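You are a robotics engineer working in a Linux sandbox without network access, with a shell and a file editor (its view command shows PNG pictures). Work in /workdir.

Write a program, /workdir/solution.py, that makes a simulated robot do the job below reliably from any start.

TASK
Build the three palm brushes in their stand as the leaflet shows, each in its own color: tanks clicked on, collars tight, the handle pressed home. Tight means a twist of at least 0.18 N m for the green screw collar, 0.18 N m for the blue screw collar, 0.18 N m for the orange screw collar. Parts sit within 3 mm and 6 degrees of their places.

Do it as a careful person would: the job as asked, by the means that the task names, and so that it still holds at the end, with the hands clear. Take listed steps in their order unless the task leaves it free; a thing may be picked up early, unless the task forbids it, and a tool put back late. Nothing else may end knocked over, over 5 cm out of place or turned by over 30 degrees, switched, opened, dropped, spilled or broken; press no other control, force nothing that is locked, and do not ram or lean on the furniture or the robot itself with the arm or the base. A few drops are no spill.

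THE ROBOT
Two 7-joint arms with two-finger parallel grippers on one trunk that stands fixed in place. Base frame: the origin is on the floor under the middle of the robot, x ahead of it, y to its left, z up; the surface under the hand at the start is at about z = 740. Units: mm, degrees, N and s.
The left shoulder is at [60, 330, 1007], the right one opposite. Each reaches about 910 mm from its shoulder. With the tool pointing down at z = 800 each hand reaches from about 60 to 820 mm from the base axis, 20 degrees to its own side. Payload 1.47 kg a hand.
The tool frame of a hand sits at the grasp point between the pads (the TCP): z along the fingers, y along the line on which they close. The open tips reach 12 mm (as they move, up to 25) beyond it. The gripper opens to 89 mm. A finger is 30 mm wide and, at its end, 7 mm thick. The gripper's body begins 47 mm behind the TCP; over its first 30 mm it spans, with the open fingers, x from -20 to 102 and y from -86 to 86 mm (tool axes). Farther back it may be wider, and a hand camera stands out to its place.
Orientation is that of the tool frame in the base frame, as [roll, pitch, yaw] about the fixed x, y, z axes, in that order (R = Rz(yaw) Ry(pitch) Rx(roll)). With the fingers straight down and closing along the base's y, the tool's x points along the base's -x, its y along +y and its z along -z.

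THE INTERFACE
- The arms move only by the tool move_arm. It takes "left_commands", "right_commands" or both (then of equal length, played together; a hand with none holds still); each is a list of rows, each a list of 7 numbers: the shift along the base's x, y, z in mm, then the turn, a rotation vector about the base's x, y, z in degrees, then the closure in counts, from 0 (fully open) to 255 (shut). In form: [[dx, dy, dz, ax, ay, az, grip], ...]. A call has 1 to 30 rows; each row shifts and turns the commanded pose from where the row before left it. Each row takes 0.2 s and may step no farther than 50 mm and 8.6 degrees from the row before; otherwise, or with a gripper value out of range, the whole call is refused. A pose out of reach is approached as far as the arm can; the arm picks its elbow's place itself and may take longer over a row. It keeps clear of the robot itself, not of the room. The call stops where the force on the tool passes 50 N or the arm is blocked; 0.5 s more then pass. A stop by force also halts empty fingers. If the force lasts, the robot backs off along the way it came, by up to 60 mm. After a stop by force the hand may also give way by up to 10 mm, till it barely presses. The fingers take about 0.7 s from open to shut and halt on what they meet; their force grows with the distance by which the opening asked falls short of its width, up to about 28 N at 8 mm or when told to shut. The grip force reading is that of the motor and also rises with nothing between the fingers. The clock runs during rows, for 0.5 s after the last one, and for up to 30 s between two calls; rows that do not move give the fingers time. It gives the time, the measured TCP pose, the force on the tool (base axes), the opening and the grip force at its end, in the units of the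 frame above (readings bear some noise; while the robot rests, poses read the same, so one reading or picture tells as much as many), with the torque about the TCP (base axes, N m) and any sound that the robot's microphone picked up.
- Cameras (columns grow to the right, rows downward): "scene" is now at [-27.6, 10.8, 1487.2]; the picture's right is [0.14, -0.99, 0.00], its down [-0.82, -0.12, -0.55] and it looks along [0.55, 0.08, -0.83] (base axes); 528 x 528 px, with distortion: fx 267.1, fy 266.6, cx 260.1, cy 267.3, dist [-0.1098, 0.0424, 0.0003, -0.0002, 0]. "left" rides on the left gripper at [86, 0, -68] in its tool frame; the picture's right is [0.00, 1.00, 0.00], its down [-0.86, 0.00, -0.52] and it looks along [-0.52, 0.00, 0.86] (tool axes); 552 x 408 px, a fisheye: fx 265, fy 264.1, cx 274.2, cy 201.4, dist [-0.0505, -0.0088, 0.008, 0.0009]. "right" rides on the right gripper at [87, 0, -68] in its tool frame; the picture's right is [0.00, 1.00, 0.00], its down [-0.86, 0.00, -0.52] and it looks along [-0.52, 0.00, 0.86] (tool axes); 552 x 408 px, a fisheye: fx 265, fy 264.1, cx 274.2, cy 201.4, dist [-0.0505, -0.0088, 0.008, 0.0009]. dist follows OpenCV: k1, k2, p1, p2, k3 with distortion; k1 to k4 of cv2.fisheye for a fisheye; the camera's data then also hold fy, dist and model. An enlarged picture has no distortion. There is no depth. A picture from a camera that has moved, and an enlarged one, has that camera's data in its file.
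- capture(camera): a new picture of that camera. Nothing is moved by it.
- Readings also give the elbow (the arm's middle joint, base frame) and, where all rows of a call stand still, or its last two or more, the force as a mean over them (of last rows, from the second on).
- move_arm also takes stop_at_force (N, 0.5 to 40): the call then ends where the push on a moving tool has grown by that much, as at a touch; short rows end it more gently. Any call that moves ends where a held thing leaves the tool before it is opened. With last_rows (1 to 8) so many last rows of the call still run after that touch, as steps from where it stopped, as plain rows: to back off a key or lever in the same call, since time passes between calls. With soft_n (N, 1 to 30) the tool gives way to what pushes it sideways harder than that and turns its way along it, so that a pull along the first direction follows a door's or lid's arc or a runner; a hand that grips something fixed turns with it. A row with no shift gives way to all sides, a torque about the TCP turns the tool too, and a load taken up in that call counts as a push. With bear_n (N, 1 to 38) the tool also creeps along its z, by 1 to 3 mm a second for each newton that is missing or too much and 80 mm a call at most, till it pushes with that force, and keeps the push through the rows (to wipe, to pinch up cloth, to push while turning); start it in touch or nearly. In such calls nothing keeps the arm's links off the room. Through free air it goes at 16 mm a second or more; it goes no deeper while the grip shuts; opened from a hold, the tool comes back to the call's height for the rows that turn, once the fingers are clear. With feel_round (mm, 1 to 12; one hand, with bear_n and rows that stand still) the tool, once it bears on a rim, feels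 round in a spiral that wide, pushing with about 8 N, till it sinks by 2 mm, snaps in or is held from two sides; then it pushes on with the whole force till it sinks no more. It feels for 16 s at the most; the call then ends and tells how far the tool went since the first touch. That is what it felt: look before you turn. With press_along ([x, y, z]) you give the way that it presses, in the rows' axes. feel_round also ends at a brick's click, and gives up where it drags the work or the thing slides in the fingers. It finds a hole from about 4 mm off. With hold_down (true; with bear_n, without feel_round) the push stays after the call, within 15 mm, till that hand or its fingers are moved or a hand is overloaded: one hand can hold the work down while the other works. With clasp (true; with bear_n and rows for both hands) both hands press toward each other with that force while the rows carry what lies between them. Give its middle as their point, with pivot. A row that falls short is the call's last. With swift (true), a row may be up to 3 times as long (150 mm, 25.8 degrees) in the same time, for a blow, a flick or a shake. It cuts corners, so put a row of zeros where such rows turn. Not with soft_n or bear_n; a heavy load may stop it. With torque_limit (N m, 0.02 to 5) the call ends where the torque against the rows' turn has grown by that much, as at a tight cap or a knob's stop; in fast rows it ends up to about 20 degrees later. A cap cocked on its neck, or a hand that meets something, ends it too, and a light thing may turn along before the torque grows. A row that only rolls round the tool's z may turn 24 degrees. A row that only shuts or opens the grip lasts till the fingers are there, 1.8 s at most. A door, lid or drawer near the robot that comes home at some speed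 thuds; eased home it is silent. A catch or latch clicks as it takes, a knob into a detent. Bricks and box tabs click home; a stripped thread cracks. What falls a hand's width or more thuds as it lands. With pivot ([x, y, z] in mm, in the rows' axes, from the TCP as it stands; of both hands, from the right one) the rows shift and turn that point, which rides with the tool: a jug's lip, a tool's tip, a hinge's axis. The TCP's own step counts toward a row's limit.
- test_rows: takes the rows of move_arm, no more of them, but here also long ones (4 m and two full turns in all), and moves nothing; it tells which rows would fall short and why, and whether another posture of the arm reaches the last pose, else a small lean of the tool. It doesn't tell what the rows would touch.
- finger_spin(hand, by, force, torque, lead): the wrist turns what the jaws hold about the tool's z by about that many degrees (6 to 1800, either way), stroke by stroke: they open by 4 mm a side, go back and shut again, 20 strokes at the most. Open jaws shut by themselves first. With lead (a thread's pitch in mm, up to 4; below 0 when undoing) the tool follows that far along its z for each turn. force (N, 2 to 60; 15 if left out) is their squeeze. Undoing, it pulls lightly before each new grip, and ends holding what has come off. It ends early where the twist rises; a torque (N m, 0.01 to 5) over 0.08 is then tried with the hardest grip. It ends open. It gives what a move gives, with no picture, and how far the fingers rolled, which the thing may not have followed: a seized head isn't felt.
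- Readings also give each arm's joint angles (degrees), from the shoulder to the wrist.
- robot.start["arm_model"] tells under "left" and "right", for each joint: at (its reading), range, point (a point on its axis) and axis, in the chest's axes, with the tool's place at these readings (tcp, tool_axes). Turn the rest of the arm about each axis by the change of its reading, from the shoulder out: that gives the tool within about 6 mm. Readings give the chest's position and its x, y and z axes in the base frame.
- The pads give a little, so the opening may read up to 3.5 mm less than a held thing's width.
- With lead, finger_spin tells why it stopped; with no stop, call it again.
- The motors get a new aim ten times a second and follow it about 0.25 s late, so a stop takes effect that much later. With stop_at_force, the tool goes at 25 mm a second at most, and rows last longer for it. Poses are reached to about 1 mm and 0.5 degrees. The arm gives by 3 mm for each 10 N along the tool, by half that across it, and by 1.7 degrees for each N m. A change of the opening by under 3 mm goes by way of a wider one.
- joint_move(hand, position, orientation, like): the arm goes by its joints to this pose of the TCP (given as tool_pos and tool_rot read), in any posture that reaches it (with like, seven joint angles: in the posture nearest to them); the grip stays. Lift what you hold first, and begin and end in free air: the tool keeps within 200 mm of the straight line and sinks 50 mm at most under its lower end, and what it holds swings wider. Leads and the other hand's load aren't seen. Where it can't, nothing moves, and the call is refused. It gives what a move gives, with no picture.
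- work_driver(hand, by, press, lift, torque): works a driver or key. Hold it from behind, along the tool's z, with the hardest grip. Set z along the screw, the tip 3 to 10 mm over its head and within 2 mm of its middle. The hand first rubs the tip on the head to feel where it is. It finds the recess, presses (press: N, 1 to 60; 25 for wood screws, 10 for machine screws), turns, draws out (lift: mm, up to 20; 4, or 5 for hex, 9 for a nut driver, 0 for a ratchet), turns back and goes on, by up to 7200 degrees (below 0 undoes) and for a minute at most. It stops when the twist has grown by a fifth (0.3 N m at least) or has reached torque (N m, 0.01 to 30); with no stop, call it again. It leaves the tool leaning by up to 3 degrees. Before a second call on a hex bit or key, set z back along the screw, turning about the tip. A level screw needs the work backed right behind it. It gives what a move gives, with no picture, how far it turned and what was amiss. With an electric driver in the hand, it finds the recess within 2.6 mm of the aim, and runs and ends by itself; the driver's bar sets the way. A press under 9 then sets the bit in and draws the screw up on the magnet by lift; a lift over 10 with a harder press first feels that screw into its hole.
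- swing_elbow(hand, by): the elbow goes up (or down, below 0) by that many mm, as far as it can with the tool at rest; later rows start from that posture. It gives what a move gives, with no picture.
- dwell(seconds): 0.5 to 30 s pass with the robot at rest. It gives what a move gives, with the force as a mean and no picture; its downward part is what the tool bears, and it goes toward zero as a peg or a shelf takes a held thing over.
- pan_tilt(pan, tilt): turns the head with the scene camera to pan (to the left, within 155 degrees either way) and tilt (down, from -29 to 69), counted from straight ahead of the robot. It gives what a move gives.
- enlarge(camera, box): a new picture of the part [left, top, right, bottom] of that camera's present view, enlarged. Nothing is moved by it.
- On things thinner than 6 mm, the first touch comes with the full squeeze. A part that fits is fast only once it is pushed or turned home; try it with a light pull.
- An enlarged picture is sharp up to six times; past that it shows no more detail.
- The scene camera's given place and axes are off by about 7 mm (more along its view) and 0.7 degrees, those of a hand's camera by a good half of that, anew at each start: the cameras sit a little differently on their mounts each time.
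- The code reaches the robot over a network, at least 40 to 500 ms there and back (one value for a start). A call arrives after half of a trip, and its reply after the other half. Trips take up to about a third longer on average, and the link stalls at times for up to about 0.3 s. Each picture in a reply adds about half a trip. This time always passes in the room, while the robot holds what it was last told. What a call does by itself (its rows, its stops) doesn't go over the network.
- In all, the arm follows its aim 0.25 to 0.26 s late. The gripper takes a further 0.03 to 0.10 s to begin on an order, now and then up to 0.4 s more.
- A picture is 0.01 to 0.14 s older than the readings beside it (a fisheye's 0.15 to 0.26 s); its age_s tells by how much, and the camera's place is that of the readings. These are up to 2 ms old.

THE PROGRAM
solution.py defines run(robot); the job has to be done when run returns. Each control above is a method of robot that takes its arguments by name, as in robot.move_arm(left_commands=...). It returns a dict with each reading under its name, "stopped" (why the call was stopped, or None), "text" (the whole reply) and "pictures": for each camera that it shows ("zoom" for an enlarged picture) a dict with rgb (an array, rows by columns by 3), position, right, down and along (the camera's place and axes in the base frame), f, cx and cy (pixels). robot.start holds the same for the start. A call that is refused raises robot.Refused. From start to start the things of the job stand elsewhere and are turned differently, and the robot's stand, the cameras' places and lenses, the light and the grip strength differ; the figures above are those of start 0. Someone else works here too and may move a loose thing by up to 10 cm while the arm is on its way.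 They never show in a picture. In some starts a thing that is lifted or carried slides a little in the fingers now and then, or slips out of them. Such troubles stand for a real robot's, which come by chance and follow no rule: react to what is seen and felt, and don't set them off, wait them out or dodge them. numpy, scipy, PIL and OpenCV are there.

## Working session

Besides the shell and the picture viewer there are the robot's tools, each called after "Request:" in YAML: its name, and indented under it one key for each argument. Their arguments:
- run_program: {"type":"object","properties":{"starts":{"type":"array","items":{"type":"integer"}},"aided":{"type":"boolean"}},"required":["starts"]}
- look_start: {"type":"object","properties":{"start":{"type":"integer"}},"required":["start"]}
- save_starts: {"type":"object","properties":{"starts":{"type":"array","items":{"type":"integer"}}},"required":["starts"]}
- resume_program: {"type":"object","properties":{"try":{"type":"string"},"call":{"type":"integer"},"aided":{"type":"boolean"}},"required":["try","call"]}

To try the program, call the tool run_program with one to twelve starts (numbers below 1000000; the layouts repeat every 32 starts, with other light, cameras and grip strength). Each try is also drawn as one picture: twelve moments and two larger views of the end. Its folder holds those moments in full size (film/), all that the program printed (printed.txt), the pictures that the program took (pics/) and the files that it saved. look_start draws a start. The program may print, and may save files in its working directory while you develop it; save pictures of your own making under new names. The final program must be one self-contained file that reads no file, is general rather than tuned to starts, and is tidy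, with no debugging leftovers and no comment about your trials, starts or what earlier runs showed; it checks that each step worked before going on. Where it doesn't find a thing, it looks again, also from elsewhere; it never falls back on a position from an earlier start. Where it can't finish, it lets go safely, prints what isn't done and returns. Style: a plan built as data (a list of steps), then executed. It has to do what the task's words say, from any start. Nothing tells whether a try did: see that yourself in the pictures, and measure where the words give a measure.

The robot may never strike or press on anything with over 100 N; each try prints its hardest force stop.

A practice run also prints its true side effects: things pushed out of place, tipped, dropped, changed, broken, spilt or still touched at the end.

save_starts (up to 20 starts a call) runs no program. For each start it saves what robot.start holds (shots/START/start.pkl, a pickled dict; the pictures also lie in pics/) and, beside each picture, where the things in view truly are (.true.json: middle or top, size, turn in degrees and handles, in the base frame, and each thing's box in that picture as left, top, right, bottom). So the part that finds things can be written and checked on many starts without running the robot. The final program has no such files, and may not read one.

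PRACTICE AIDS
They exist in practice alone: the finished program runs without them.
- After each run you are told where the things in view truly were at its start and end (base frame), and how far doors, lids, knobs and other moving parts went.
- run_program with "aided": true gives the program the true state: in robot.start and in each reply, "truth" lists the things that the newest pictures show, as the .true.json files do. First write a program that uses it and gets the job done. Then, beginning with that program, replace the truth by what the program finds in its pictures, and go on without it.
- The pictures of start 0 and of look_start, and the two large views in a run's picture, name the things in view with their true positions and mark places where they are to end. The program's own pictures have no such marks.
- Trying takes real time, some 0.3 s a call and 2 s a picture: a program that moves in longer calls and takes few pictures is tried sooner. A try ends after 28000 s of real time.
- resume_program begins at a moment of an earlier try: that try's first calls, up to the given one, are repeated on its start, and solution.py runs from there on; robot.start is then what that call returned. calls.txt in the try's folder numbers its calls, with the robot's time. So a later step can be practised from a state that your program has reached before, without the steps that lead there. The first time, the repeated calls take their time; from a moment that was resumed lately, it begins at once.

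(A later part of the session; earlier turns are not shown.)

```bash
cd /workdir && cat src/e_room.py src/f_arm.py
```

```text
# ------------------------------------------------------------------ obstacles


class Block:
    """An obstacle: a box, or a cylinder about z if only radius and half height are given."""

    def __init__(self, frame, half):
        self.frame, self.half = frame, vec(*half)
        self.bound = norm(self.half)

    def distance(self, points):
        local = self.frame.into(points)
        if len(self.half) == 2:
            local = np.stack([np.hypot(local[..., 0], local[..., 1]), local[..., 2]], axis=-1)
        outside = np.abs(local) - self.half
        return norm(np.maximum(outside, 0), axis=-1) + np.minimum(outside.max(axis=-1), 0)


class Cluster:
    """An obstacle made of balls (x, y, z, radius) given in a frame."""

    def __init__(self, frame, balls):
        self.points, self.radii = frame.out(balls[:, :3]), balls[:, 3]
        self.frame = Frame(self.points.mean(axis=0))
        self.bound = (norm(self.points - self.frame.p, axis=1) + self.radii).max()

    def distance(self, points):
        return (norm(points[..., None, :] - self.points, axis=-1) - self.radii).min(axis=-1)


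def nearby(blocks, point, within):
    return [block for block in blocks if block.distance(point) < within]


def clearance(blocks, frame, balls, enough=30.0):
    """Least distance between the blocks and balls given in a frame."""
    points = frame.out(balls[:, :3])
    middles = np.array([block.frame.p for block in blocks]).reshape(-1, 3)
    gaps = cdist(middles, points) - balls[:, 3] - np.reshape([block.bound for block in blocks], (-1, 1))
    least = enough
    for i in np.flatnonzero(gaps.min(axis=1) < enough):
        near = gaps[i] < least
        if near.any():
            least = min(least, (blocks[i].distance(points[near]) - balls[near, 3]).min())
    return least


def lattice(xs, ys, zs, radius=0.0):
    return np.array(list(itertools.product(xs, ys, zs, [radius])), float)


PAD_HALF_WIDTH = 15.0
PAD_LENGTH = 38.0
FULL_OPENING = 88.5
HAND_BODY = np.vstack([
    lattice([-13, 0, 13], np.linspace(-42, 42, 7), [-57], 12),
    lattice([-14, 14], np.linspace(-38, 38, 5), [-75, -95], 17),
    lattice([-15, 15], [-33, 0, 33], [-115, -138], 23),
    lattice([-43], [-8, 8], [-90, -106], 17),
    lattice([0], [0], [-165], 44),
    lattice([0], [-50], [-165], 20),
    lattice([0], [0], [-205, -245], 52),
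    lattice([87], [0], [-80], 25),
    lattice([65], [0], [-98], 14),
    lattice([47], [0], [-112], 14),
])


def tip_reach(opening):
    """How far the finger tips stand beyond the TCP at this opening."""
    return 25.5 - 57 + np.sqrt(57 ** 2 - (opening / 2 - 7.5) ** 2)


def finger_balls(opening):
    y, tip = opening / 2, tip_reach(opening)
    across = np.linspace(-PAD_HALF_WIDTH, PAD_HALF_WIDTH, 7)
    one = np.vstack(
        [lattice(across, [y, y + 7], tip - vec(0, 5, 12, 20, 29, PAD_LENGTH)),
         lattice([-3, 3], [y + 8], tip - vec(15, 23, 31, 39), 5.5),
         lattice([-7, 0, 7], [y + 11], tip - vec(45, 55), 7.5)]
        + [lattice([0], [y + 13 + s], [tip - 48 - s], 9) for s in (7, 14, 21, 28)])
    return np.vstack([one, one * vec(1, -1, 1, 1)])


def hand_balls(opening):
    return np.vstack([finger_balls(opening), HAND_BODY])
# ------------------------------------------------------------------ arms

SHUT = 255
MAX_ROWS = 30
CRUISE_Z = BOARD_Z + 62     # hand and load travel above any loose part, seen or not


class Link:
    """The connection to the robot; keeps the newest readings and the sounds heard."""

    def __init__(self, robot):
        self.robot = robot
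        self.readings = robot.start
        self.sounds = []

    def __call__(self, control, **arguments):
        try:
            reply = getattr(self.robot, control)(**arguments)
        except self.robot.Refused as refusal:
            raise Trouble(f"{control} was refused: {refusal}") from refusal
        if "left_tool_pos" in reply:
            self.readings = reply
        self.sounds += [line for line in reply["text"].splitlines() if line.startswith("heard")]
        return reply

    def heard(self, *words):
        return any(word in sound for sound in self.sounds for word in words)


class Chain:
    """Kinematics of one arm."""

    def __init__(self, model, chest):
        self.zero = vec(*model["at"])
        self.low, self.high = (np.array(model["range"]) + [8, -8]).T
        self.low[3], self.high[3] = 36, 166     # neither stretched nor folded
        self.points = chest.out(model["point"])
        self.axes = unit(np.array(model["axis"]) @ chest.R.T)
        self.tool = chest @ Frame(model["tcp"], np.array(model["tool_axes"]).T)

    def forward(self, joints):
        """The tool's frame, and a point on and the axis of each joint."""
        R, p = np.eye(3), np.zeros(3)
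        points, axes = [], []
        for point, axis, turn in zip(self.points, self.axes, joints - self.zero):
            points.append(p + R @ point)
            axes.append(R @ axis)
            R = R @ spin(axis * turn)
            p = points[-1] - R @ point
        return Frame(p, R) @ self.tool, np.array(points), np.array(axes)

    def solve(self, joints, goal, rounds=8, elbow=None):
        """The nearest joint angles for a tool frame, or None. elbow fixes the third joint."""
        joints = joints.copy()
        if elbow is not None:
            joints[2] = elbow
        for _ in range(rounds):
            tool, points, axes = self.forward(joints)
            miss = np.r_[(goal.p - tool.p) / 300, cv2.Rodrigues(goal.R @ tool.R.T)[0].ravel()]
            if norm(miss) < 3e-3:
                return joints
            jacobian = np.vstack([np.cross(axes, tool.p - points).T / 300, axes.T])
            if elbow is not None:
                jacobian[:, 2] = 0
            step = jacobian.T @ np.linalg.solve(jacobian @ jacobian.T + 1e-4 * np.eye(6), miss)
            joints += np.degrees(step) * min(1, 0.4 / np.abs(step).max())
        return None

    def allowed(self, joints):
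        return bool(np.all((joints > self.low) & (joints < self.high)) and 42 < joints[3] < 160)

    def follow(self, joints, path):
        """The postures along a path of tool frames, or None if the arm cannot follow it."""
        low, high = np.minimum(self.low, joints - 2), np.maximum(self.high, joints + 2)
        postures = []
        for goal in path:
            before, joints = joints, self.solve(joints, goal)
            if joints is None or np.any((joints < low) | (joints > high)):
                return None
            if np.abs(joints - before).max() > 40:
                return None
            postures.append(joints)
        return postures

    def postures(self, goal):
        """Postures with the elbow up for a tool frame."""
        bearing = heading(goal.p - 270 * goal.axis - self.points[0]) * self.axes[0][2]
        if norm(goal.p - 270 * goal.axis - self.points[0]) > 730:
            return
        for elbow, wrist in itertools.product((5, -25, 35), ((0, 60), (0, -50))):
            joints = vec(bearing - elbow, 25, elbow, 110, *wrist, 0)
            tool, _, axes = self.forward(joints)
            turn = goal.R @ (spin(swing(tool.axis, goal.axis)) @ tool.R).T
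            joints[6] = rotvec(turn) @ goal.axis * np.sign(axes[6] @ tool.axis)
            joints = self.solve(joints, goal, rounds=25, elbow=elbow)
            if joints is not None and self.allowed(wrap(joints)):
                yield wrap(joints)

    def limb_balls(self, joints):
        """Balls around the forearm and the wrist."""
        tool, points, _ = self.forward(joints)
        forearm = np.linspace(points[3], points[4], 7)
        wrist = (points[4] + tool.out([0, 0, -225])) / 2
        return np.c_[np.vstack([forearm, wrist]), np.full(8, 54.0)]


def sweep(start, goal, step, turn, long_way=False):
    """Tool frames from start (left out) to goal, at most step mm and turn degrees apart."""
    (lean0, yaw0), (lean1, yaw1) = lean_and_yaw(start.R), lean_and_yaw(goal.R)
    twist = wrap(yaw1 - yaw0)
    if long_way:
        twist -= np.copysign(360, twist)
    total = np.hypot(twist, norm(lean1 - lean0)) + 0.3 * min(abs(twist), norm(lean1 - lean0))
    count = int(np.ceil(max(norm(goal.p - start.p) / step, total / turn, 1)))
    return [Frame(start.p + s * (goal.p - start.p),
                  spin(lean0 + s * (lean1 - lean0)) @ downward(yaw0 + s * twist))
            for s in np.linspace(0, 1, count + 1)[1:]]


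def rows_through(*corners, long_way=False):
    """Tool frames for a brisk move through these corners, with a pause in each."""
    path = []
    for a, b in zip(corners, corners[1:]):
        turns = norm(rotvec(b.R @ a.R.T)) > 0.01
        if turns or norm(b.p - a.p) > 0.01:
            path += sweep(a, b, 50, 18, long_way and turns) + [b]
    return path[:-1] or [corners[-1]]


# Rows to a first place, a move by the joints from there if needed, and rows to the goal.
Route = namedtuple("Route", "first posture last")


def lifted(frame, height):
    return frame.shifted(UP * max(height - frame.p[2], 0))


class Router:
    """Searches for a way from where an arm is to a goal."""

    def __init__(self, arm, goal, blocks, opening, then):
        self.arm, self.chain, self.blocks, self.then = arm, arm.chain, blocks, then
        self.start, self.goal, self.balls = arm.aim, goal, arm.balls(opening)
        self.gaps = np.array([clearance(blocks, end, self.balls) for end in (self.start, goal)])
        self.long_way = abs(arm.winding(goal) - arm.winding(self.start)
                            + wrap(arm.bearing(goal.p) - arm.bearing(self.start.p))) > 180

    def clear(self, *corners, long_way=False):
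        """Whether these legs keep their distance; near the ends they may come as close as those are."""
        for a, b in zip(corners, corners[1:]):
            for frame in sweep(a, b, 20, 12, long_way):
                away = norm(frame.p[:2] - [self.start.p[:2], self.goal.p[:2]], axis=1)
                need = min(16, *self.gaps - 1.5 + 0.1 * away)
                lowest = np.min(frame.out(self.balls[:, :3])[:, 2] - self.balls[:, 3])
                if away.min() > 40 and lowest < CRUISE_Z or clearance(self.blocks, frame, self.balls, need + 1) < need:
                    return False
        return True

    def posture_after(self, joints, path):
        postures = self.chain.follow(joints, path)
        if postures and clearance(self.blocks, BASE, np.vstack([*map(self.chain.limb_balls, postures)]), 1) > 0:
            return postures[-1]
        return None

    def ways_out(self, end, height, upright):
        """Clear pairs of corners that lead from an end into free air."""
        axes = downward(lean_and_yaw(end.R)[1]) if upright else end.R
        homeward = (self.arm.shoulder + vec(400, 0, 0) - end.p) * [1, 1, 0]
        for first in (lifted(end, height), end.shifted(UP * 20), end.shifted(-50 * end.axis)):
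            for share in (0, 0.3, 0.7) * self.clear(end, first):
                second = Frame(lifted(end, height).p + share * homeward, axes)
                if self.clear(first, second):
                    yield first, second

    def routes(self, by_joints):
        """Routes, the simplest first, each with the posture in which it ends."""
        start, goal, top = self.start, self.goal, max(self.start.p[2], self.goal.p[2])
        if self.gaps[1] < 1:
            return
        for height in (0, top, top + 25, top + 60, top + 110, top + 170):
            a, b = lifted(start, height), lifted(goal, height)
            if self.clear(a, b, long_way=self.long_way) and self.clear(start, a) and self.clear(b, goal):
                path = rows_through(start, a, b, goal, long_way=self.long_way)
                posture = self.posture_after(self.arm.joints, path + self.then)
                if posture is not None:
                    yield Route([], None, path), posture
                    break
        for upright, height in itertools.product((True, False), TABLE_Z + vec(190, 260, 340)):
            for corners in self.ways_out(start, height, upright):
                first = rows_through(start, *corners)
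                joints = self.posture_after(self.arm.joints, first)
                if joints is not None:
                    for b, d in itertools.islice(self.ways_out(goal, height, upright), 5):
                        yield from self.crossings(first, joints, [d] + rows_through(d, b, goal), by_joints)
                    break

    def crossings(self, first, joints, last, by_joints):
        """Routes that join two paths through free air."""
        for long_way in (self.long_way, not self.long_way):
            path = rows_through(first[-1], last[0], long_way=long_way) + last
            posture = self.posture_after(joints, path + self.then)
            if posture is not None and self.clear(first[-1], last[0], long_way=long_way):
                yield Route([], None, first + path), posture
        for posture in self.chain.postures(last[0]) if by_joints else ():
            if self.posture_after(posture, last + self.then) is not None and all(
                    clearance(self.blocks, self.chain.forward(between)[0], self.balls) > 25
                    and clearance(self.blocks, BASE, self.chain.limb_balls(between)) > 10
                    for between in np.linspace(joints, posture, 16)):
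                yield Route(first, posture, last), posture


class Arm:
    """One arm with its hand: readings, moves by rows, and routes around obstacles."""

    def __init__(self, link, side):
        self.link, self.side = link, side
        start = link.robot.start
        chest = Frame(start["chest position"], np.array(start["chest axes"]).T)
        self.chain = Chain(start["arm_model"][side], chest)
        self.shoulder = self.chain.points[0]
        self.outward = np.sign(self.shoulder[1])
        self.rest = Frame([300, 520 * self.outward, TABLE_Z + 290], downward(10 * self.outward))
        self.eye = Eye(link, side, start["pictures"][side])
        self.mount = self.tool.inverse() @ Eye.given(self.eye.lens)
        self.aim = self.tool
        self.closure = 0
        self.load = None        # the part in the fingers, in the tool's frame

    def reading(self, name):
        return self.link.readings[f"{self.side}_{name}"]

    @property
    def tool(self):
        turn = Rotation.from_euler("xyz", self.reading("tool_rot"), degrees=True)
        return Frame(self.reading("tool_pos"), turn.as_matrix())

    @property
    def joints(self):
        return vec(*self.reading("joint angles"))

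    @property
    def opening(self):
        return self.reading("gripper_width")

    @property
    def force(self):
        return vec(*self.reading("contact_force"))

    @property
    def twist(self):
        return self.reading("ft_torque")[2]

    def bearing(self, point):
        return heading(point - self.shoulder)

    def winding(self, tool):
        """About how far the wrist is rolled from its middle in this tool frame."""
        return wrap(lean_and_yaw(tool.R)[1] - self.bearing(tool.p - 270 * tool.axis))

    def effort(self, tool):
        """How little a tool frame suits the arm, coming from where it is."""
        winding, reach = self.winding(tool), norm(tool.p - 250 * tool.axis - self.shoulder)
        return (0.3 * angle(tool.axis, -UP) + 0.03 * abs(winding - self.winding(self.aim)) + 0.03 * abs(winding)
                + 0.02 * norm(tool.p - self.shoulder) + 0.15 * max(280 - reach, 0, reach - 660))

    def reaches(self, first, *then):
        return any(self.chain.follow(joints, then) is not None for joints in self.chain.postures(first))

    def look(self, point, radius, fingers_hide=True):
        tool = self.tool
        view = self.eye.look(tool @ self.mount, point, radius)
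        view.hide(tool.out(lattice([-24, 24], [-54, 54], [-45, -60])[:, :3]))
        if fingers_hide:
            y, tip = self.opening / 2, tip_reach(self.opening)
            finger = np.vstack([lattice([-14, 14], [y, y + 12], [tip]), lattice([-14, 14], [y, y + 25], [-45])])
            for side in (1, -1):
                view.hide(tool.out(finger[:, :3] * [1, side, 1]))
        return view

    def play(self, path, still=0, **options):
        """Send the tool through these frames, one a row. Gives why it stopped, if it did."""
        path = list(path)
        path += [path[-1] if path else self.aim] * still
        for first in range(0, len(path), MAX_ROWS):
            rows = []
            for goal in path[first:first + MAX_ROWS]:
                row = np.r_[goal.p - self.aim.p, rotvec(goal.R @ self.aim.R.T)]
                rows.append(row.round(4).tolist() + [self.closure])
                self.aim = goal
            try:
                stopped = self.link("move_arm", **{f"{self.side}_commands": rows}, **options)["stopped"]
            except Trouble:
                self.aim = self.tool
                raise
            if stopped or "bear_n" in options or norm(self.aim.p - self.tool.p) > 12:
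                self.aim = self.tool
            if stopped:
                return stopped
        return None

    def move(self, goal, step=20.0, turn=8.0, **options):
        return self.play(sweep(self.aim, goal, step, turn), **options)

    def shift(self, by, **options):
        return self.move(self.aim.shifted(by), **options)

    def roll_room(self, way):
        """How far the wrist can roll: seen from above, to the left (way 1) or to the right (way -1)."""
        sense = way * np.sign(self.chain.forward(self.joints)[2][6, 2])
        return min(self.chain.high[6], -self.chain.low[6]) - 10 - sense * self.joints[6]

    def roll(self, by, wait=0, **options):
        """Turn the upright hand about its own axis, after so many rows at rest."""
        turns = np.linspace(0, by, int(abs(by) / 22) + 2)[1:]
        return self.play([self.aim] * wait + [Frame(self.aim.p, self.aim.R @ spin(-UP * turn)) for turn in turns],
                         **options)

    def trim(self, goal, within=0.4, rounds=4):
        """Work off the small error that a move leaves."""
        for _ in range(rounds):
            miss = goal.p - self.tool.p
            if norm(miss[:2]) < within and abs(miss[2]) < 2 * within:
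                return
            self.shift(miss * min(0.8, 3 / norm(miss)), still=1)

    def set_opening(self, opening):
        """Ask for this opening with the next rows."""
        self.closure = int(np.clip(round(252 - 2.83 * opening), 0, SHUT))

    def open(self, opening):
        self.set_opening(opening)
        self.play([], still=1)
        self.load = None

    def shut(self):
        self.closure = SHUT
        self.play([], still=1)

    def balls(self, opening=None):
        balls = hand_balls(max(self.opening, opening or 0))
        return balls if self.load is None else np.vstack([balls, self.load.balls()])

    def blocks(self):
        """The arm as an obstacle to the other one."""
        return [Cluster(self.tool, self.balls()), Cluster(BASE, self.chain.limb_balls(self.joints))]

    def route(self, goal, blocks, opening=None, then=(), by_joints=True):
        """A clear way to goal from which the arm can also go through the frames in then, or None."""
        router, awkward = Router(self, goal, blocks, opening, list(then)), None
        for route, posture in router.routes(by_joints):
            if abs(posture[2]) < 55 or self.load:   # else the elbow has drifted far round
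                return route
            awkward = awkward or route
        return awkward

    def travel(self, route, still=3):
        stopped = self.play(route.first, swift=True)
        if route.posture is not None and not stopped:
            turn = Rotation.from_matrix(route.last[0].R).as_euler("xyz", degrees=True)
            stopped = self.link("joint_move", hand=self.side, position=route.last[0].p.tolist(),
                                orientation=turn.tolist(), like=route.posture.tolist())["stopped"]
            self.aim = self.tool
        stopped = stopped or self.play(route.last, still=still, swift=True)
        if stopped or norm(self.tool.p - route.last[-1].p) > 6:
            raise Trouble(f"the {self.side} hand did not arrive: {stopped or 'it fell short'}")
```

```bash
cd /workdir && cat src/g_bench.py src/h_plan.py src/i_scout.py
```

```text
# ------------------------------------------------------------------ what stands where

STACK = ("head", "valve", "tank", "plunger", "button", "collar")
OWN_COLORS = {"valve": "red", "plunger": "white", "handle": "wood"}


def sight_lines(view, part):
    """Points between a camera and a part, off the part and off what it is stacked with."""
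    points = np.linspace(part.corners[::37], view.camera.p, 40).reshape(-1, 3)
    points = points[norm((points - part.centre)[:, :2], axis=1) > 30]
    return np.c_[np.vstack([points, view.camera.p]), np.zeros(len(points) + 1)]


class Bench:
    """The stand, the leaflet and the parts, as they were last seen."""

    def __init__(self, stand, order, leaflet):
        self.stand, self.order, self.leaflet = stand, order, leaflet
        self.loose = []
        self.built = {}     # by kind and by the brush that it belongs to
        self.stops = []     # where parts have been set down on their way

    def unbuilt(self):
        places = [*itertools.product(STACK, COLORS), ("handle", None)]
        return [(kind, OWN_COLORS.get(kind, brush)) for kind, brush in places if (kind, brush) not in self.built]

    def missing(self):
        return list((Counter(self.unbuilt()) - Counter((part.kind, part.color) for part in self.loose)).elements())

    def stack(self, brush):
        return [self.built[kind, brush] for kind in STACK if (kind, brush) in self.built]

    def seat(self, kind, brush):
        """The part as it will sit when it has been put in."""
        if kind == "handle":
            place, axes = self.stand.out([SOCKET_X, 0, 0]), self.stand.R @ spin(UP * 90)
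        else:
            wide = [part for part in self.stack(brush)[:STACK.index(kind)] if part.shape.radius > 20]
            place, axes = wide[-1].centre if wide else self.seat_centre(brush), self.stand.R
        return Part(kind, OWN_COLORS.get(kind, brush), Frame([*place[:2], FITTINGS[kind].seat], axes))

    def seat_centre(self, brush):
        return self.stand.out(seat_place(brush, self.order))

    def grounds(self):
        return [Block(self.stand @ Frame([*surface.centre, surface.top - 20]), (*surface.half, 20))
                for surface in (TABLE, BOARD, PLATE)]

    def things(self, without=None):
        """All that stands on the ground, as obstacles."""
        width, height = LEAFLET_SIZE
        blocks = [Block(self.leaflet @ Frame([15, 0, height / 2]), (21, width / 2 + 8, height / 2 + 10))]
        blocks += [Block(self.stand @ Frame([x, y, top - 15]), (radius, 15)) for x, y, radius, top in POSTS]
        blocks += [block for part in self.loose if part is not without for block in part.blocks(3)]
        return blocks + [block for part in self.built.values() for block in part.blocks()]

    def blocks(self, without=None):
        return self.grounds() + self.things(without)

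    def hide_in(self, view, target=None):
        """Leave all that is known out of a view, except for a target and what lies behind it."""
        width, height = LEAFLET_SIZE
        face = self.leaflet.out(lattice([0], np.linspace(-0.5, 0.5, 22) * width, np.linspace(0, height, 16))[:, :3])
        others = [part for part in [*self.loose, *self.built.values()] if part is not target]
        behind = np.zeros_like(view.hidden)
        for hull, blocks in [(face, self.things()[:1])] + [piece for part in others for piece in part.pieces()]:
            hull = hull[view.camera.into(hull)[:, 2] > 30]
            if len(hull) > 2:
                in_front = target is None or clearance(blocks, BASE, sight_lines(view, target), 1) < 0
                cover(view.hidden if in_front else behind, view.project(hull), 255, 2)
        if target is not None:
            cover(behind, view.project(target.corners), 0, int(12 * view.scale(target.centre)))
            view.hidden |= behind

    def free_spots(self, near, count=10):
        """Level places with room round them, the best first."""
        grid = self.stand.out(lattice(np.arange(-165, 100, 20), np.arange(-300, 520, 20), [BOARD_Z + 8])[:, :3])
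        room = np.min([block.distance(grid) for block in self.things()], axis=0)
        spots = []
        used = sum(norm(grid - stop, axis=1) < 50 for stop in self.stops[-3:-1])
        for i in np.argsort(0.12 * norm(grid - near, axis=1) - np.minimum(room, 100) + 20 * used):
            grounds = grounds_near(self.stand, grid[i], 42)
            if (room[i] > 42 and grounds in ([BOARD_Z], [TABLE_Z]) and len(spots) < count
                    and all(norm(grid[i] - spot) > 50 for spot in spots)):
                spots.append(vec(*grid[i, :2], grounds[0]))
        return spots
# ------------------------------------------------------------------ choosing grasps and placings

# What a grasp can be good for, with the cost of the detour that this means.
PURPOSES = {"seat": 0, "upright": 100, "lying": 200}
SKEWS = (0, 15, -15, 25, 30, -30, 35, -45, 45, -55, 60, -60, 75, -75, 90, -90, 120, -120, 125, -145, 150, -150)
STANDOFF, LIFT, LEAST_GAP, MOST_LEAN = 65.0, 28.0, 1.2, 66.0

Grasp = namedtuple("Grasp", "cost arm tool width opening blind")  # blind: the camera sees badly from its standoff
Placing = namedtuple("Placing", "purpose goal tool route")


def standoff(tool):
    return tool.shifted(-STANDOFF * tool.axis)


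def skewed(skew):
    """Tool axes in a part's frame: the fingers close across its axis and lean against it by skew."""
    return spin([0, skew, 0]) @ downward(0)


@lru_cache(None)
def holds(kind, band, skew, purpose):
    """Where the TCP may lie in a part's frame for a grasp, and what each falls short by; the best first."""
    shape, fitting, axes, tip = SHAPES[kind], FITTINGS[kind], skewed(skew), tip_reach(band.width)
    middle = UP * (band.low + band.high) / 2
    places = middle - lattice(np.arange(-16, 17, 2), [0], tip - np.arange(-8, 21, 0.75))[:, :3] @ axes.T

    def on_pad(points, side, end):
        x, _, z = np.moveaxis((points - places[:, None]) @ axes, 2, 0)
        return (np.abs(x) < PAD_HALF_WIDTH + side) & (z < tip + end) & (z > tip - PAD_LENGTH + 6), x, tip - z

    touch, across, depth = on_pad(UP * np.arange(band.low + 0.25, band.high, 0.5)[:, None], -3, -0.8)
    length = touch.sum(axis=1) / 2
    across, depth = (np.sum(values * touch, axis=1) / np.maximum(2 * length, 1) for values in (across, depth))
    lack = 40 / (np.minimum(length, 16) + 1) + 0.3 * np.abs(across) + 0.1 * np.abs(depth - 10)
    wider = shape.edges[np.abs(shape.edges[:, 1]) > band.width / 2 + 0.5, :3]
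    good = (length >= 2.5) & ~on_pad(wider, 1, 0.9)[0].any(axis=1)
    x, _, z = np.moveaxis(places[:, None] + vec([-PAD_HALF_WIDTH, 0, tip], [PAD_HALF_WIDTH, 0, tip]) @ axes.T, 2, 0)
    above = {"seat": z - fitting.free + fitting.drop, "upright": z, "lying": x * np.sign(skew) + shape.radius}
    good &= above[purpose].min(axis=1) > LEAST_GAP + 0.6
    order = np.argsort(lack[good])
    return places[good][order], lack[good][order]


def end_frames(purpose, shape, seat):
    """The ways a part may be turned when it is put down for a purpose."""
    tips = [spin([0, 90, 0]), spin([0, -90, 0])] if purpose == "lying" else [np.eye(3)]
    return [spin(UP * yaw) @ seat.frame.R @ tip for yaw in range(0, 360, 15 if shape.round else 180) for tip in tips]


def room_for(blocks, tool, width, opening):
    """How much room the hand has to come, to close and to lift; or to set down, to open and to leave."""
    shut, wide = hand_balls(width), hand_balls(opening)
    return min([clearance(blocks, tool.shifted(-back * tool.axis), wide, 14) for back in (0, 15, 38, STANDOFF)]
               + [clearance(blocks, tool.shifted(UP * up), shut, 14) for up in (0, LIFT / 2, LIFT)])


class Planner:
    """Finds how a part can get to its seat, if need be by way of a stop on the board."""

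    def __init__(self, bench, arms, seat):
        self.bench, self.arms, self.seat = bench, arms, seat
        self.can_seat = lru_cache(None)(self.can_seat)

    def others(self, arm):
        return [block for other in self.arms if other is not arm for block in other.blocks()]

    def can_seat(self, arm, band, skew):
        places, _ = holds(self.seat.kind, band, skew, "seat")
        grip, blocks = Frame(places[0], skewed(skew)), self.bench.blocks()
        release = self.seat.frame.p + UP * self.seat.fitting.drop
        tools = [Frame(release, axes) @ grip for axes in end_frames("seat", self.seat.shape, self.seat)]
        return any(room_for(blocks, tool, band.width, band.width + 10) > 0
                   and arm.reaches(tool.shifted(UP * 60), tool, standoff(tool))
                   for tool in sorted(tools, key=arm.effort))

    def options(self, part, purposes):
        """Hand, axes and purpose of every grasp to be thought of, each with the least that it costs."""
        part = part.facing(np.cross(UP, part.frame.axis) if 1 < part.tilt < 179 else level(90))
        for turn, skew in itertools.product(range(0, 360, 15 if part.shape.round else 180), SKEWS):
            frame = part.frame @ Frame(np.zeros(3), spin(UP * turn))
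            tool = Frame(part.centre, frame.R @ skewed(skew))
            if angle(tool.axis, -UP) > MOST_LEAN:
                continue
            for arm in self.arms:
                effort = arm.effort(tool) + 0.02 * norm(arm.aim.p - tool.p)
                for purpose, band in itertools.product(purposes, part.fitting.bands):
                    last_lean = skew - np.sign(skew) * 90 if purpose == "lying" else skew
                    if -62 < last_lean < 37 and (skew or purpose != "lying"):
                        yield PURPOSES[purpose] + 0.6 * abs(last_lean) + effort, arm, frame, skew, band, purpose

    def grasps(self, part, purposes=tuple(PURPOSES)):
        """The grasps that are possible, the best first."""
        things = nearby(self.bench.things(part), part.centre, 350)
        blocks = self.bench.grounds() + things
        close = nearby(blocks, part.centre, part.shape.bound + 45)
        waiting = []
        for cost, arm, frame, skew, band, purpose in sorted(self.options(part, purposes), key=lambda way: way[0]):
            while waiting and waiting[0].cost <= cost + 3:
                yield waiting.pop(0)
            places, lacks = holds(part.kind, band, skew, purpose)
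            if len(places) == 0 or purpose == "seat" and not self.can_seat(arm, band, skew):
                continue
            axes, places = frame.R @ skewed(skew), frame.out(places)
            for opening in band.width + vec(20, 9):
                tips = np.vstack([lattice(np.linspace(-1, 1, 5) * PAD_HALF_WIDTH, vec(w, w + 14, -w, -w - 14) / 2,
                                          [tip_reach(w)]) for w in (band.width, opening)])[:, :3] @ axes.T
                gaps = np.min([block.distance(places[:, None] + tips).min(axis=1) for block in close]
                              + [np.full(len(places), 3.0)], axis=0)
                best = np.argmin(lacks - gaps + 1000 * (gaps < LEAST_GAP))
                tool = Frame(places[best], axes)
                if (gaps[best] >= LEAST_GAP and room_for(blocks, tool, band.width, opening) >= LEAST_GAP - 0.1
                        and arm.reaches(standoff(tool), tool, tool.shifted(UP * LIFT))):
                    camera = standoff(tool).out(arm.mount.p)
                    gaze = np.linspace([*camera, 0], [*part.centre, 12], 12)[:-2]
                    blind = clearance(things, BASE, gaze) < 0 or angle(camera - part.centre, UP) > 62
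                    cost += (lacks[best] + 1.2 * (14 - room_for(things, tool, band.width, opening))
                             + 0.5 * (band.width + 20 - opening) + 20 * blind)
                    waiting.append(Grasp(cost, arm, tool, band.width, opening, blind))
                    waiting.sort(key=lambda grasp: grasp.cost)
                    break
        yield from waiting

    def goals(self, arm, purpose):
        """The ways the part in a hand may end for a purpose, each with its cost."""
        load = arm.load
        spots = [self.seat.frame.p] if purpose == "seat" else self.bench.free_spots(self.seat.centre)
        for (rank, spot), axes in itertools.product(enumerate(spots), end_frames(purpose, load.shape, self.seat)):
            goal = load.at(Frame(spot, axes))
            goal = goal.shifted(UP * load.fitting.drop if purpose == "seat" else spot - [*goal.centre[:2], goal.bottom])
            averted = angle(goal.frame.axis, -level(arm.bearing(spot)))     # it will be taken from its top end
            yield 6 * rank + 0.5 * averted * (purpose == "lying"), goal

    def placings(self, arm):
        """Where and how the part in this hand can be put, the best first."""
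        load, blocks, width = arm.load, self.bench.blocks(), arm.opening

        def possible(purpose, goal, tool, rise):
            return (angle(tool.axis, -UP) <= MOST_LEAN and room_for(blocks, tool, width, width + 10) >= 0
                    and clearance(blocks, tool, HAND_BODY) >= 4
                    and arm.reaches(tool.shifted(UP * rise), tool, standoff(tool))
                    and (purpose != "lying" or any(self.grasps(goal, ("seat", "upright")))))

        for purpose in PURPOSES:
            rise = LIFT + (load.fitting.mouth - load.fitting.seat) * (purpose == "seat")
            ways = [(cost, goal, goal.frame @ load.frame.inverse()) for cost, goal in self.goals(arm, purpose)]
            ways.sort(key=lambda way: way[0] + arm.effort(way[2]))
            for by_joints in (False, True):
                for _, goal, tool in itertools.islice((way for way in ways if possible(purpose, *way[1:], rise)), 6):
                    route = arm.route(tool.shifted(UP * rise), blocks + self.others(arm),
                                      then=(tool, standoff(tool)), by_joints=by_joints)
                    if route:
                        yield Placing(purpose, goal, tool, route)

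    def endwise(self, part):
        """Grasps on the two ends of a lying part, good only for moving it."""
        length, blocks = part.shape.height, self.bench.blocks(part)
        middle = vec(*part.centre[:2], part.bottom + 2 + tip_reach(length))
        arms = sorted(self.arms, key=lambda arm: norm(middle - arm.shoulder)) * (abs(part.tilt - 90) < 20)
        for across, arm, turn in itertools.product((0, 4, -4, 8, -8, 11, -11), arms, (90, -90)):
            tool = Frame(middle, downward(heading(part.frame.axis) + turn)) @ Frame([across, 0, 0])
            if room_for(blocks, tool, length, length + 12) >= 0.5 and arm.reaches(standoff(tool), tool):
                yield Grasp(0, arm, tool, length, length + 12, False)
# ------------------------------------------------------------------ looking around

GAZE = vec(-0.36, 0, 0.933)     # from a hand's camera past its fingers, in the tool's axes
NEAR_TILES = [(0, 0), (0, 330), (0, -330)]
FAR_TILES = [(0, 660), (280, 380), (280, -330), (280, 700)]
SWEEP = sorted(itertools.product((-140, 60, 240), range(-330, 700, 190)), key=lambda place: norm(place))
# For the left hand: its yaw and lean, its camera's distance, and how far left of the middle seat it aims.
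CALIBRATION_VIEWS = ((75, 0, 250, 70), (90, 0, 165, 0), (0, 0, 200, -60), (-90, 0, 165, 0), (-100, 0, 250, -50),
                     (-60, 30, 240, 0), (0, 0, 200, 70))


class Scout:
    """Finds and measures things with the three cameras, and keeps the bench up to date."""

    def __init__(self, link, arms):
        self.link, self.arms = link, arms
        self.head = Eye(link, "scene", link.robot.start["pictures"]["scene"])
        self.bench = None
        self.mirages = []   # sightings that a close look did not bear out

    def obstacles(self, arm):
        unknown = [Block(Frame([700, 0, TABLE_Z]), (500, 900, 150))]
        others = [block for other in self.arms if other is not arm for block in other.blocks()]
        return (self.bench.blocks() if self.bench else unknown) + others

    def park(self, *arms):
        for arm in arms:
            if norm(arm.aim.p - arm.rest.p) > 20:
                route = arm.route(arm.rest, self.obstacles(arm))
                if route is None:
                    raise Trouble(f"the {arm.side} hand has no clear way to its rest")
                arm.travel(route, still=0)

    def make_way(self, arm):
        self.park(*(other for other in self.arms if other is not arm))

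    def from_head(self, point, radius):
        return self.head.look(Eye.given(self.head.lens), point, radius)

    def hover(self, arm, point, distance, yaws, lean=0.0):
        """Bring a hand's camera over a point, at the first of these yaws that it can take."""
        self.make_way(arm)
        for stretch, yaw in itertools.product((0, 12, 25, 40), yaws):
            axes = spin(level(arm.bearing(point) - 90) * stretch) @ downward(yaw, lean, yaw)
            goal = Frame(point - axes @ (arm.mount.p + distance * GAZE), axes)
            route = arm.reaches(goal) and arm.route(goal, self.obstacles(arm), FULL_OPENING)
            if route:
                arm.set_opening(FULL_OPENING)
                arm.travel(route)
                return True
        return False

    def hovering(self, point, distance, sides=3):
        """Gives the nearer arm each time it has its camera over a point, from another side."""
        arm = min(self.arms, key=lambda arm: norm(point - arm.shoulder) + 0.3 * norm(point - arm.aim.p))
        for turn in (0, 100, -100)[:sides]:
            if self.hover(arm, point, distance, arm.bearing(point) + turn + vec(0, 45, -45)):
                yield arm

    def find_stand(self):
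        self.park(*self.arms)
        for gaze in (None, (0, 52), (25, 48), (-25, 48)):
            if gaze:
                self.link("pan_tilt", pan=gaze[0], tilt=gaze[1])
                self.head.lens = self.link("capture", camera="scene")["pictures"]["scene"]
            for y in (0, 280, -280):
                view = self.from_head(vec(530, y, PLATE_Z), 240)
                view.gains = rough_gains(view)
                stand, order = stand_in(view) or (None, None)
                if stand:
                    self.head.gains = grey_gains(view, stand)
                    leaflet = leaflet_in(self.from_head(stand.out([200, 0, PLATE_Z]), 420), stand)
                    if leaflet:
                        self.bench = Bench(stand, order, leaflet)
                        self.bench.loose = self.handle_in(self.from_head(stand.out(HANDLE_HOME), 240))
                        return
        raise Trouble("the stand and its leaflet were not found")

    def calibrate(self, side):
        arm, bench = next(arm for arm in self.arms if arm.side == side), self.bench
        eye, middle = arm.eye, bench.stand.out([0, 0, PLATE_Z])
        eye.correction, eye.offset = BASE, np.zeros(3)
        views, tools = [], []
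        for yaw, lean, distance, y in np.multiply(CALIBRATION_VIEWS, [arm.outward, 1, 1, arm.outward]):
            if self.hover(arm, bench.stand.out([0, y, PLATE_Z]), distance, [yaw], lean):
                views.append(arm.look(middle, 115))
                tools.append(arm.tool)
        if len(views) < 5:
            raise Trouble(f"the {side} hand cannot view the stand")
        eye.offset = solve_offset(tools, [view.camera for view in views])
        eye.gains = np.median([grey_gains(view, bench.stand) for view in views], axis=0)
        for view in views:
            view.camera, view.gains = view.camera.shifted(eye.offset), eye.gains
        eye.correction, bench.stand = solve_camera(views, bench.stand, bench.order, 4, 20)

    def calibrate_head(self):
        bench = self.bench
        self.park(*self.arms)
        self.head.correction = BASE
        view = self.from_head(bench.stand.out([0, 0, PLATE_Z]), 240)
        self.head.correction, _ = solve_camera([view], bench.stand, bench.order, 8, 0.05)
        bench.loose = []
        bench.leaflet = leaflet_in(self.from_head(bench.stand.out([200, 0, PLATE_Z]), 420), bench.stand) or bench.leaflet

    def handle_in(self, view):
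        """The handle in its holders, as a list of one or of none."""
        home = self.bench.stand @ Frame(HANDLE_HOME)
        handle = max((track(view, Part("handle", "wood", home @ Frame(np.zeros(3), spin([lean, 0, 0]))), 12,
                            lambda part: (part.frame.p - home.p) / vec(3, 3, 0.5)) for lean in (-6, -3, 0, 3, 6)),
                     key=lambda part: part.score)
        return [handle] if handle.score > 0.3 else []

    def add_missing(self, views, least, raised=0.0):
        """Take the missing parts that these views show into the bench's list. Gives them."""
        bench = self.bench
        for view in views:
            bench.hide_in(view)
        found = parts_in(views, [want for want in bench.missing() if want[0] != "handle"], bench.stand, raised)
        found = [part for part in found if part.score > least and not any(map(part.overlaps, bench.loose))]
        bench.loose += found
        return found

    def search_round(self, point, radius, distance, sides=1):
        return any(self.add_missing([arm.look(point, radius)], LIKELY) for arm in self.hovering(point, distance, sides))

    def survey(self):
        """Find the missing parts: from the head and, where that misses or doubts one, from close by."""
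        bench = self.bench
        for tiles in (NEAR_TILES, FAR_TILES):
            if not bench.missing():
                return
            self.park(*self.arms)
            if ("handle", "wood") in bench.missing():
                bench.loose += self.handle_in(self.from_head(bench.stand.out(HANDLE_HOME) + UP * 65, 140))
            for part in self.add_missing([self.from_head(bench.stand.out([*tile, PLATE_Z]), 240) for tile in tiles], SEEN):
                if part.score < LIKELY or part.tilt > 5 or any(map(part.overlaps, self.mirages)):
                    bench.loose.remove(part)
                    self.search_round(part.centre, 75, 220, sides=2)
        for place in SWEEP:
            if bench.missing():
                self.search_round(bench.stand.out([*place, BOARD_Z]), 160, 300)

    def examine(self, arm, part):
        """Measure a loose part from where the hand is; it may have been moved."""
        bench = self.bench
        for radius in (part.shape.bound + 30, 150):
            view = arm.look(part.centre, radius)
            bench.hide_in(view, part)
            if part.shape.round:
                raised = part.bottom if part.bottom > PLATE_Z + 3 else 0
                found = [search(view, part.kind, part.color, view.project(part.centre), bench.stand, raised)]
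                if found[0].score < SURE:
                    found += parts_in([view], [(part.kind, part.color)], bench.stand)
            else:
                found = self.handle_in(view)
            found = max(found, key=lambda part: part.score, default=None)
            if found and found.score > (LIKELY if part.shape.round else 0.4):
                bench.loose[bench.loose.index(part)] = found
                return found
        bench.loose.remove(part)
        self.mirages.append(part)
        raise Trouble(f"the {part} is not where it was")

    def seated(self, view, seat):
        """The part as a view shows it in its seat, or None if it does not sit there."""
        self.bench.hide_in(view, seat)
        part = track(view, seat.showing_from(seat.fitting.shows), 4, pointing(UP, 1.5), bottom_at(seat.bottom))
        within = 4.0 if seat.kind == "head" else 3.0
        if part.score > 0.4 and norm(part.centre - seat.centre) < within and part.tilt < 5:
            return seat.shifted((part.centre - seat.centre) * [1, 1, 0])
        return None
```

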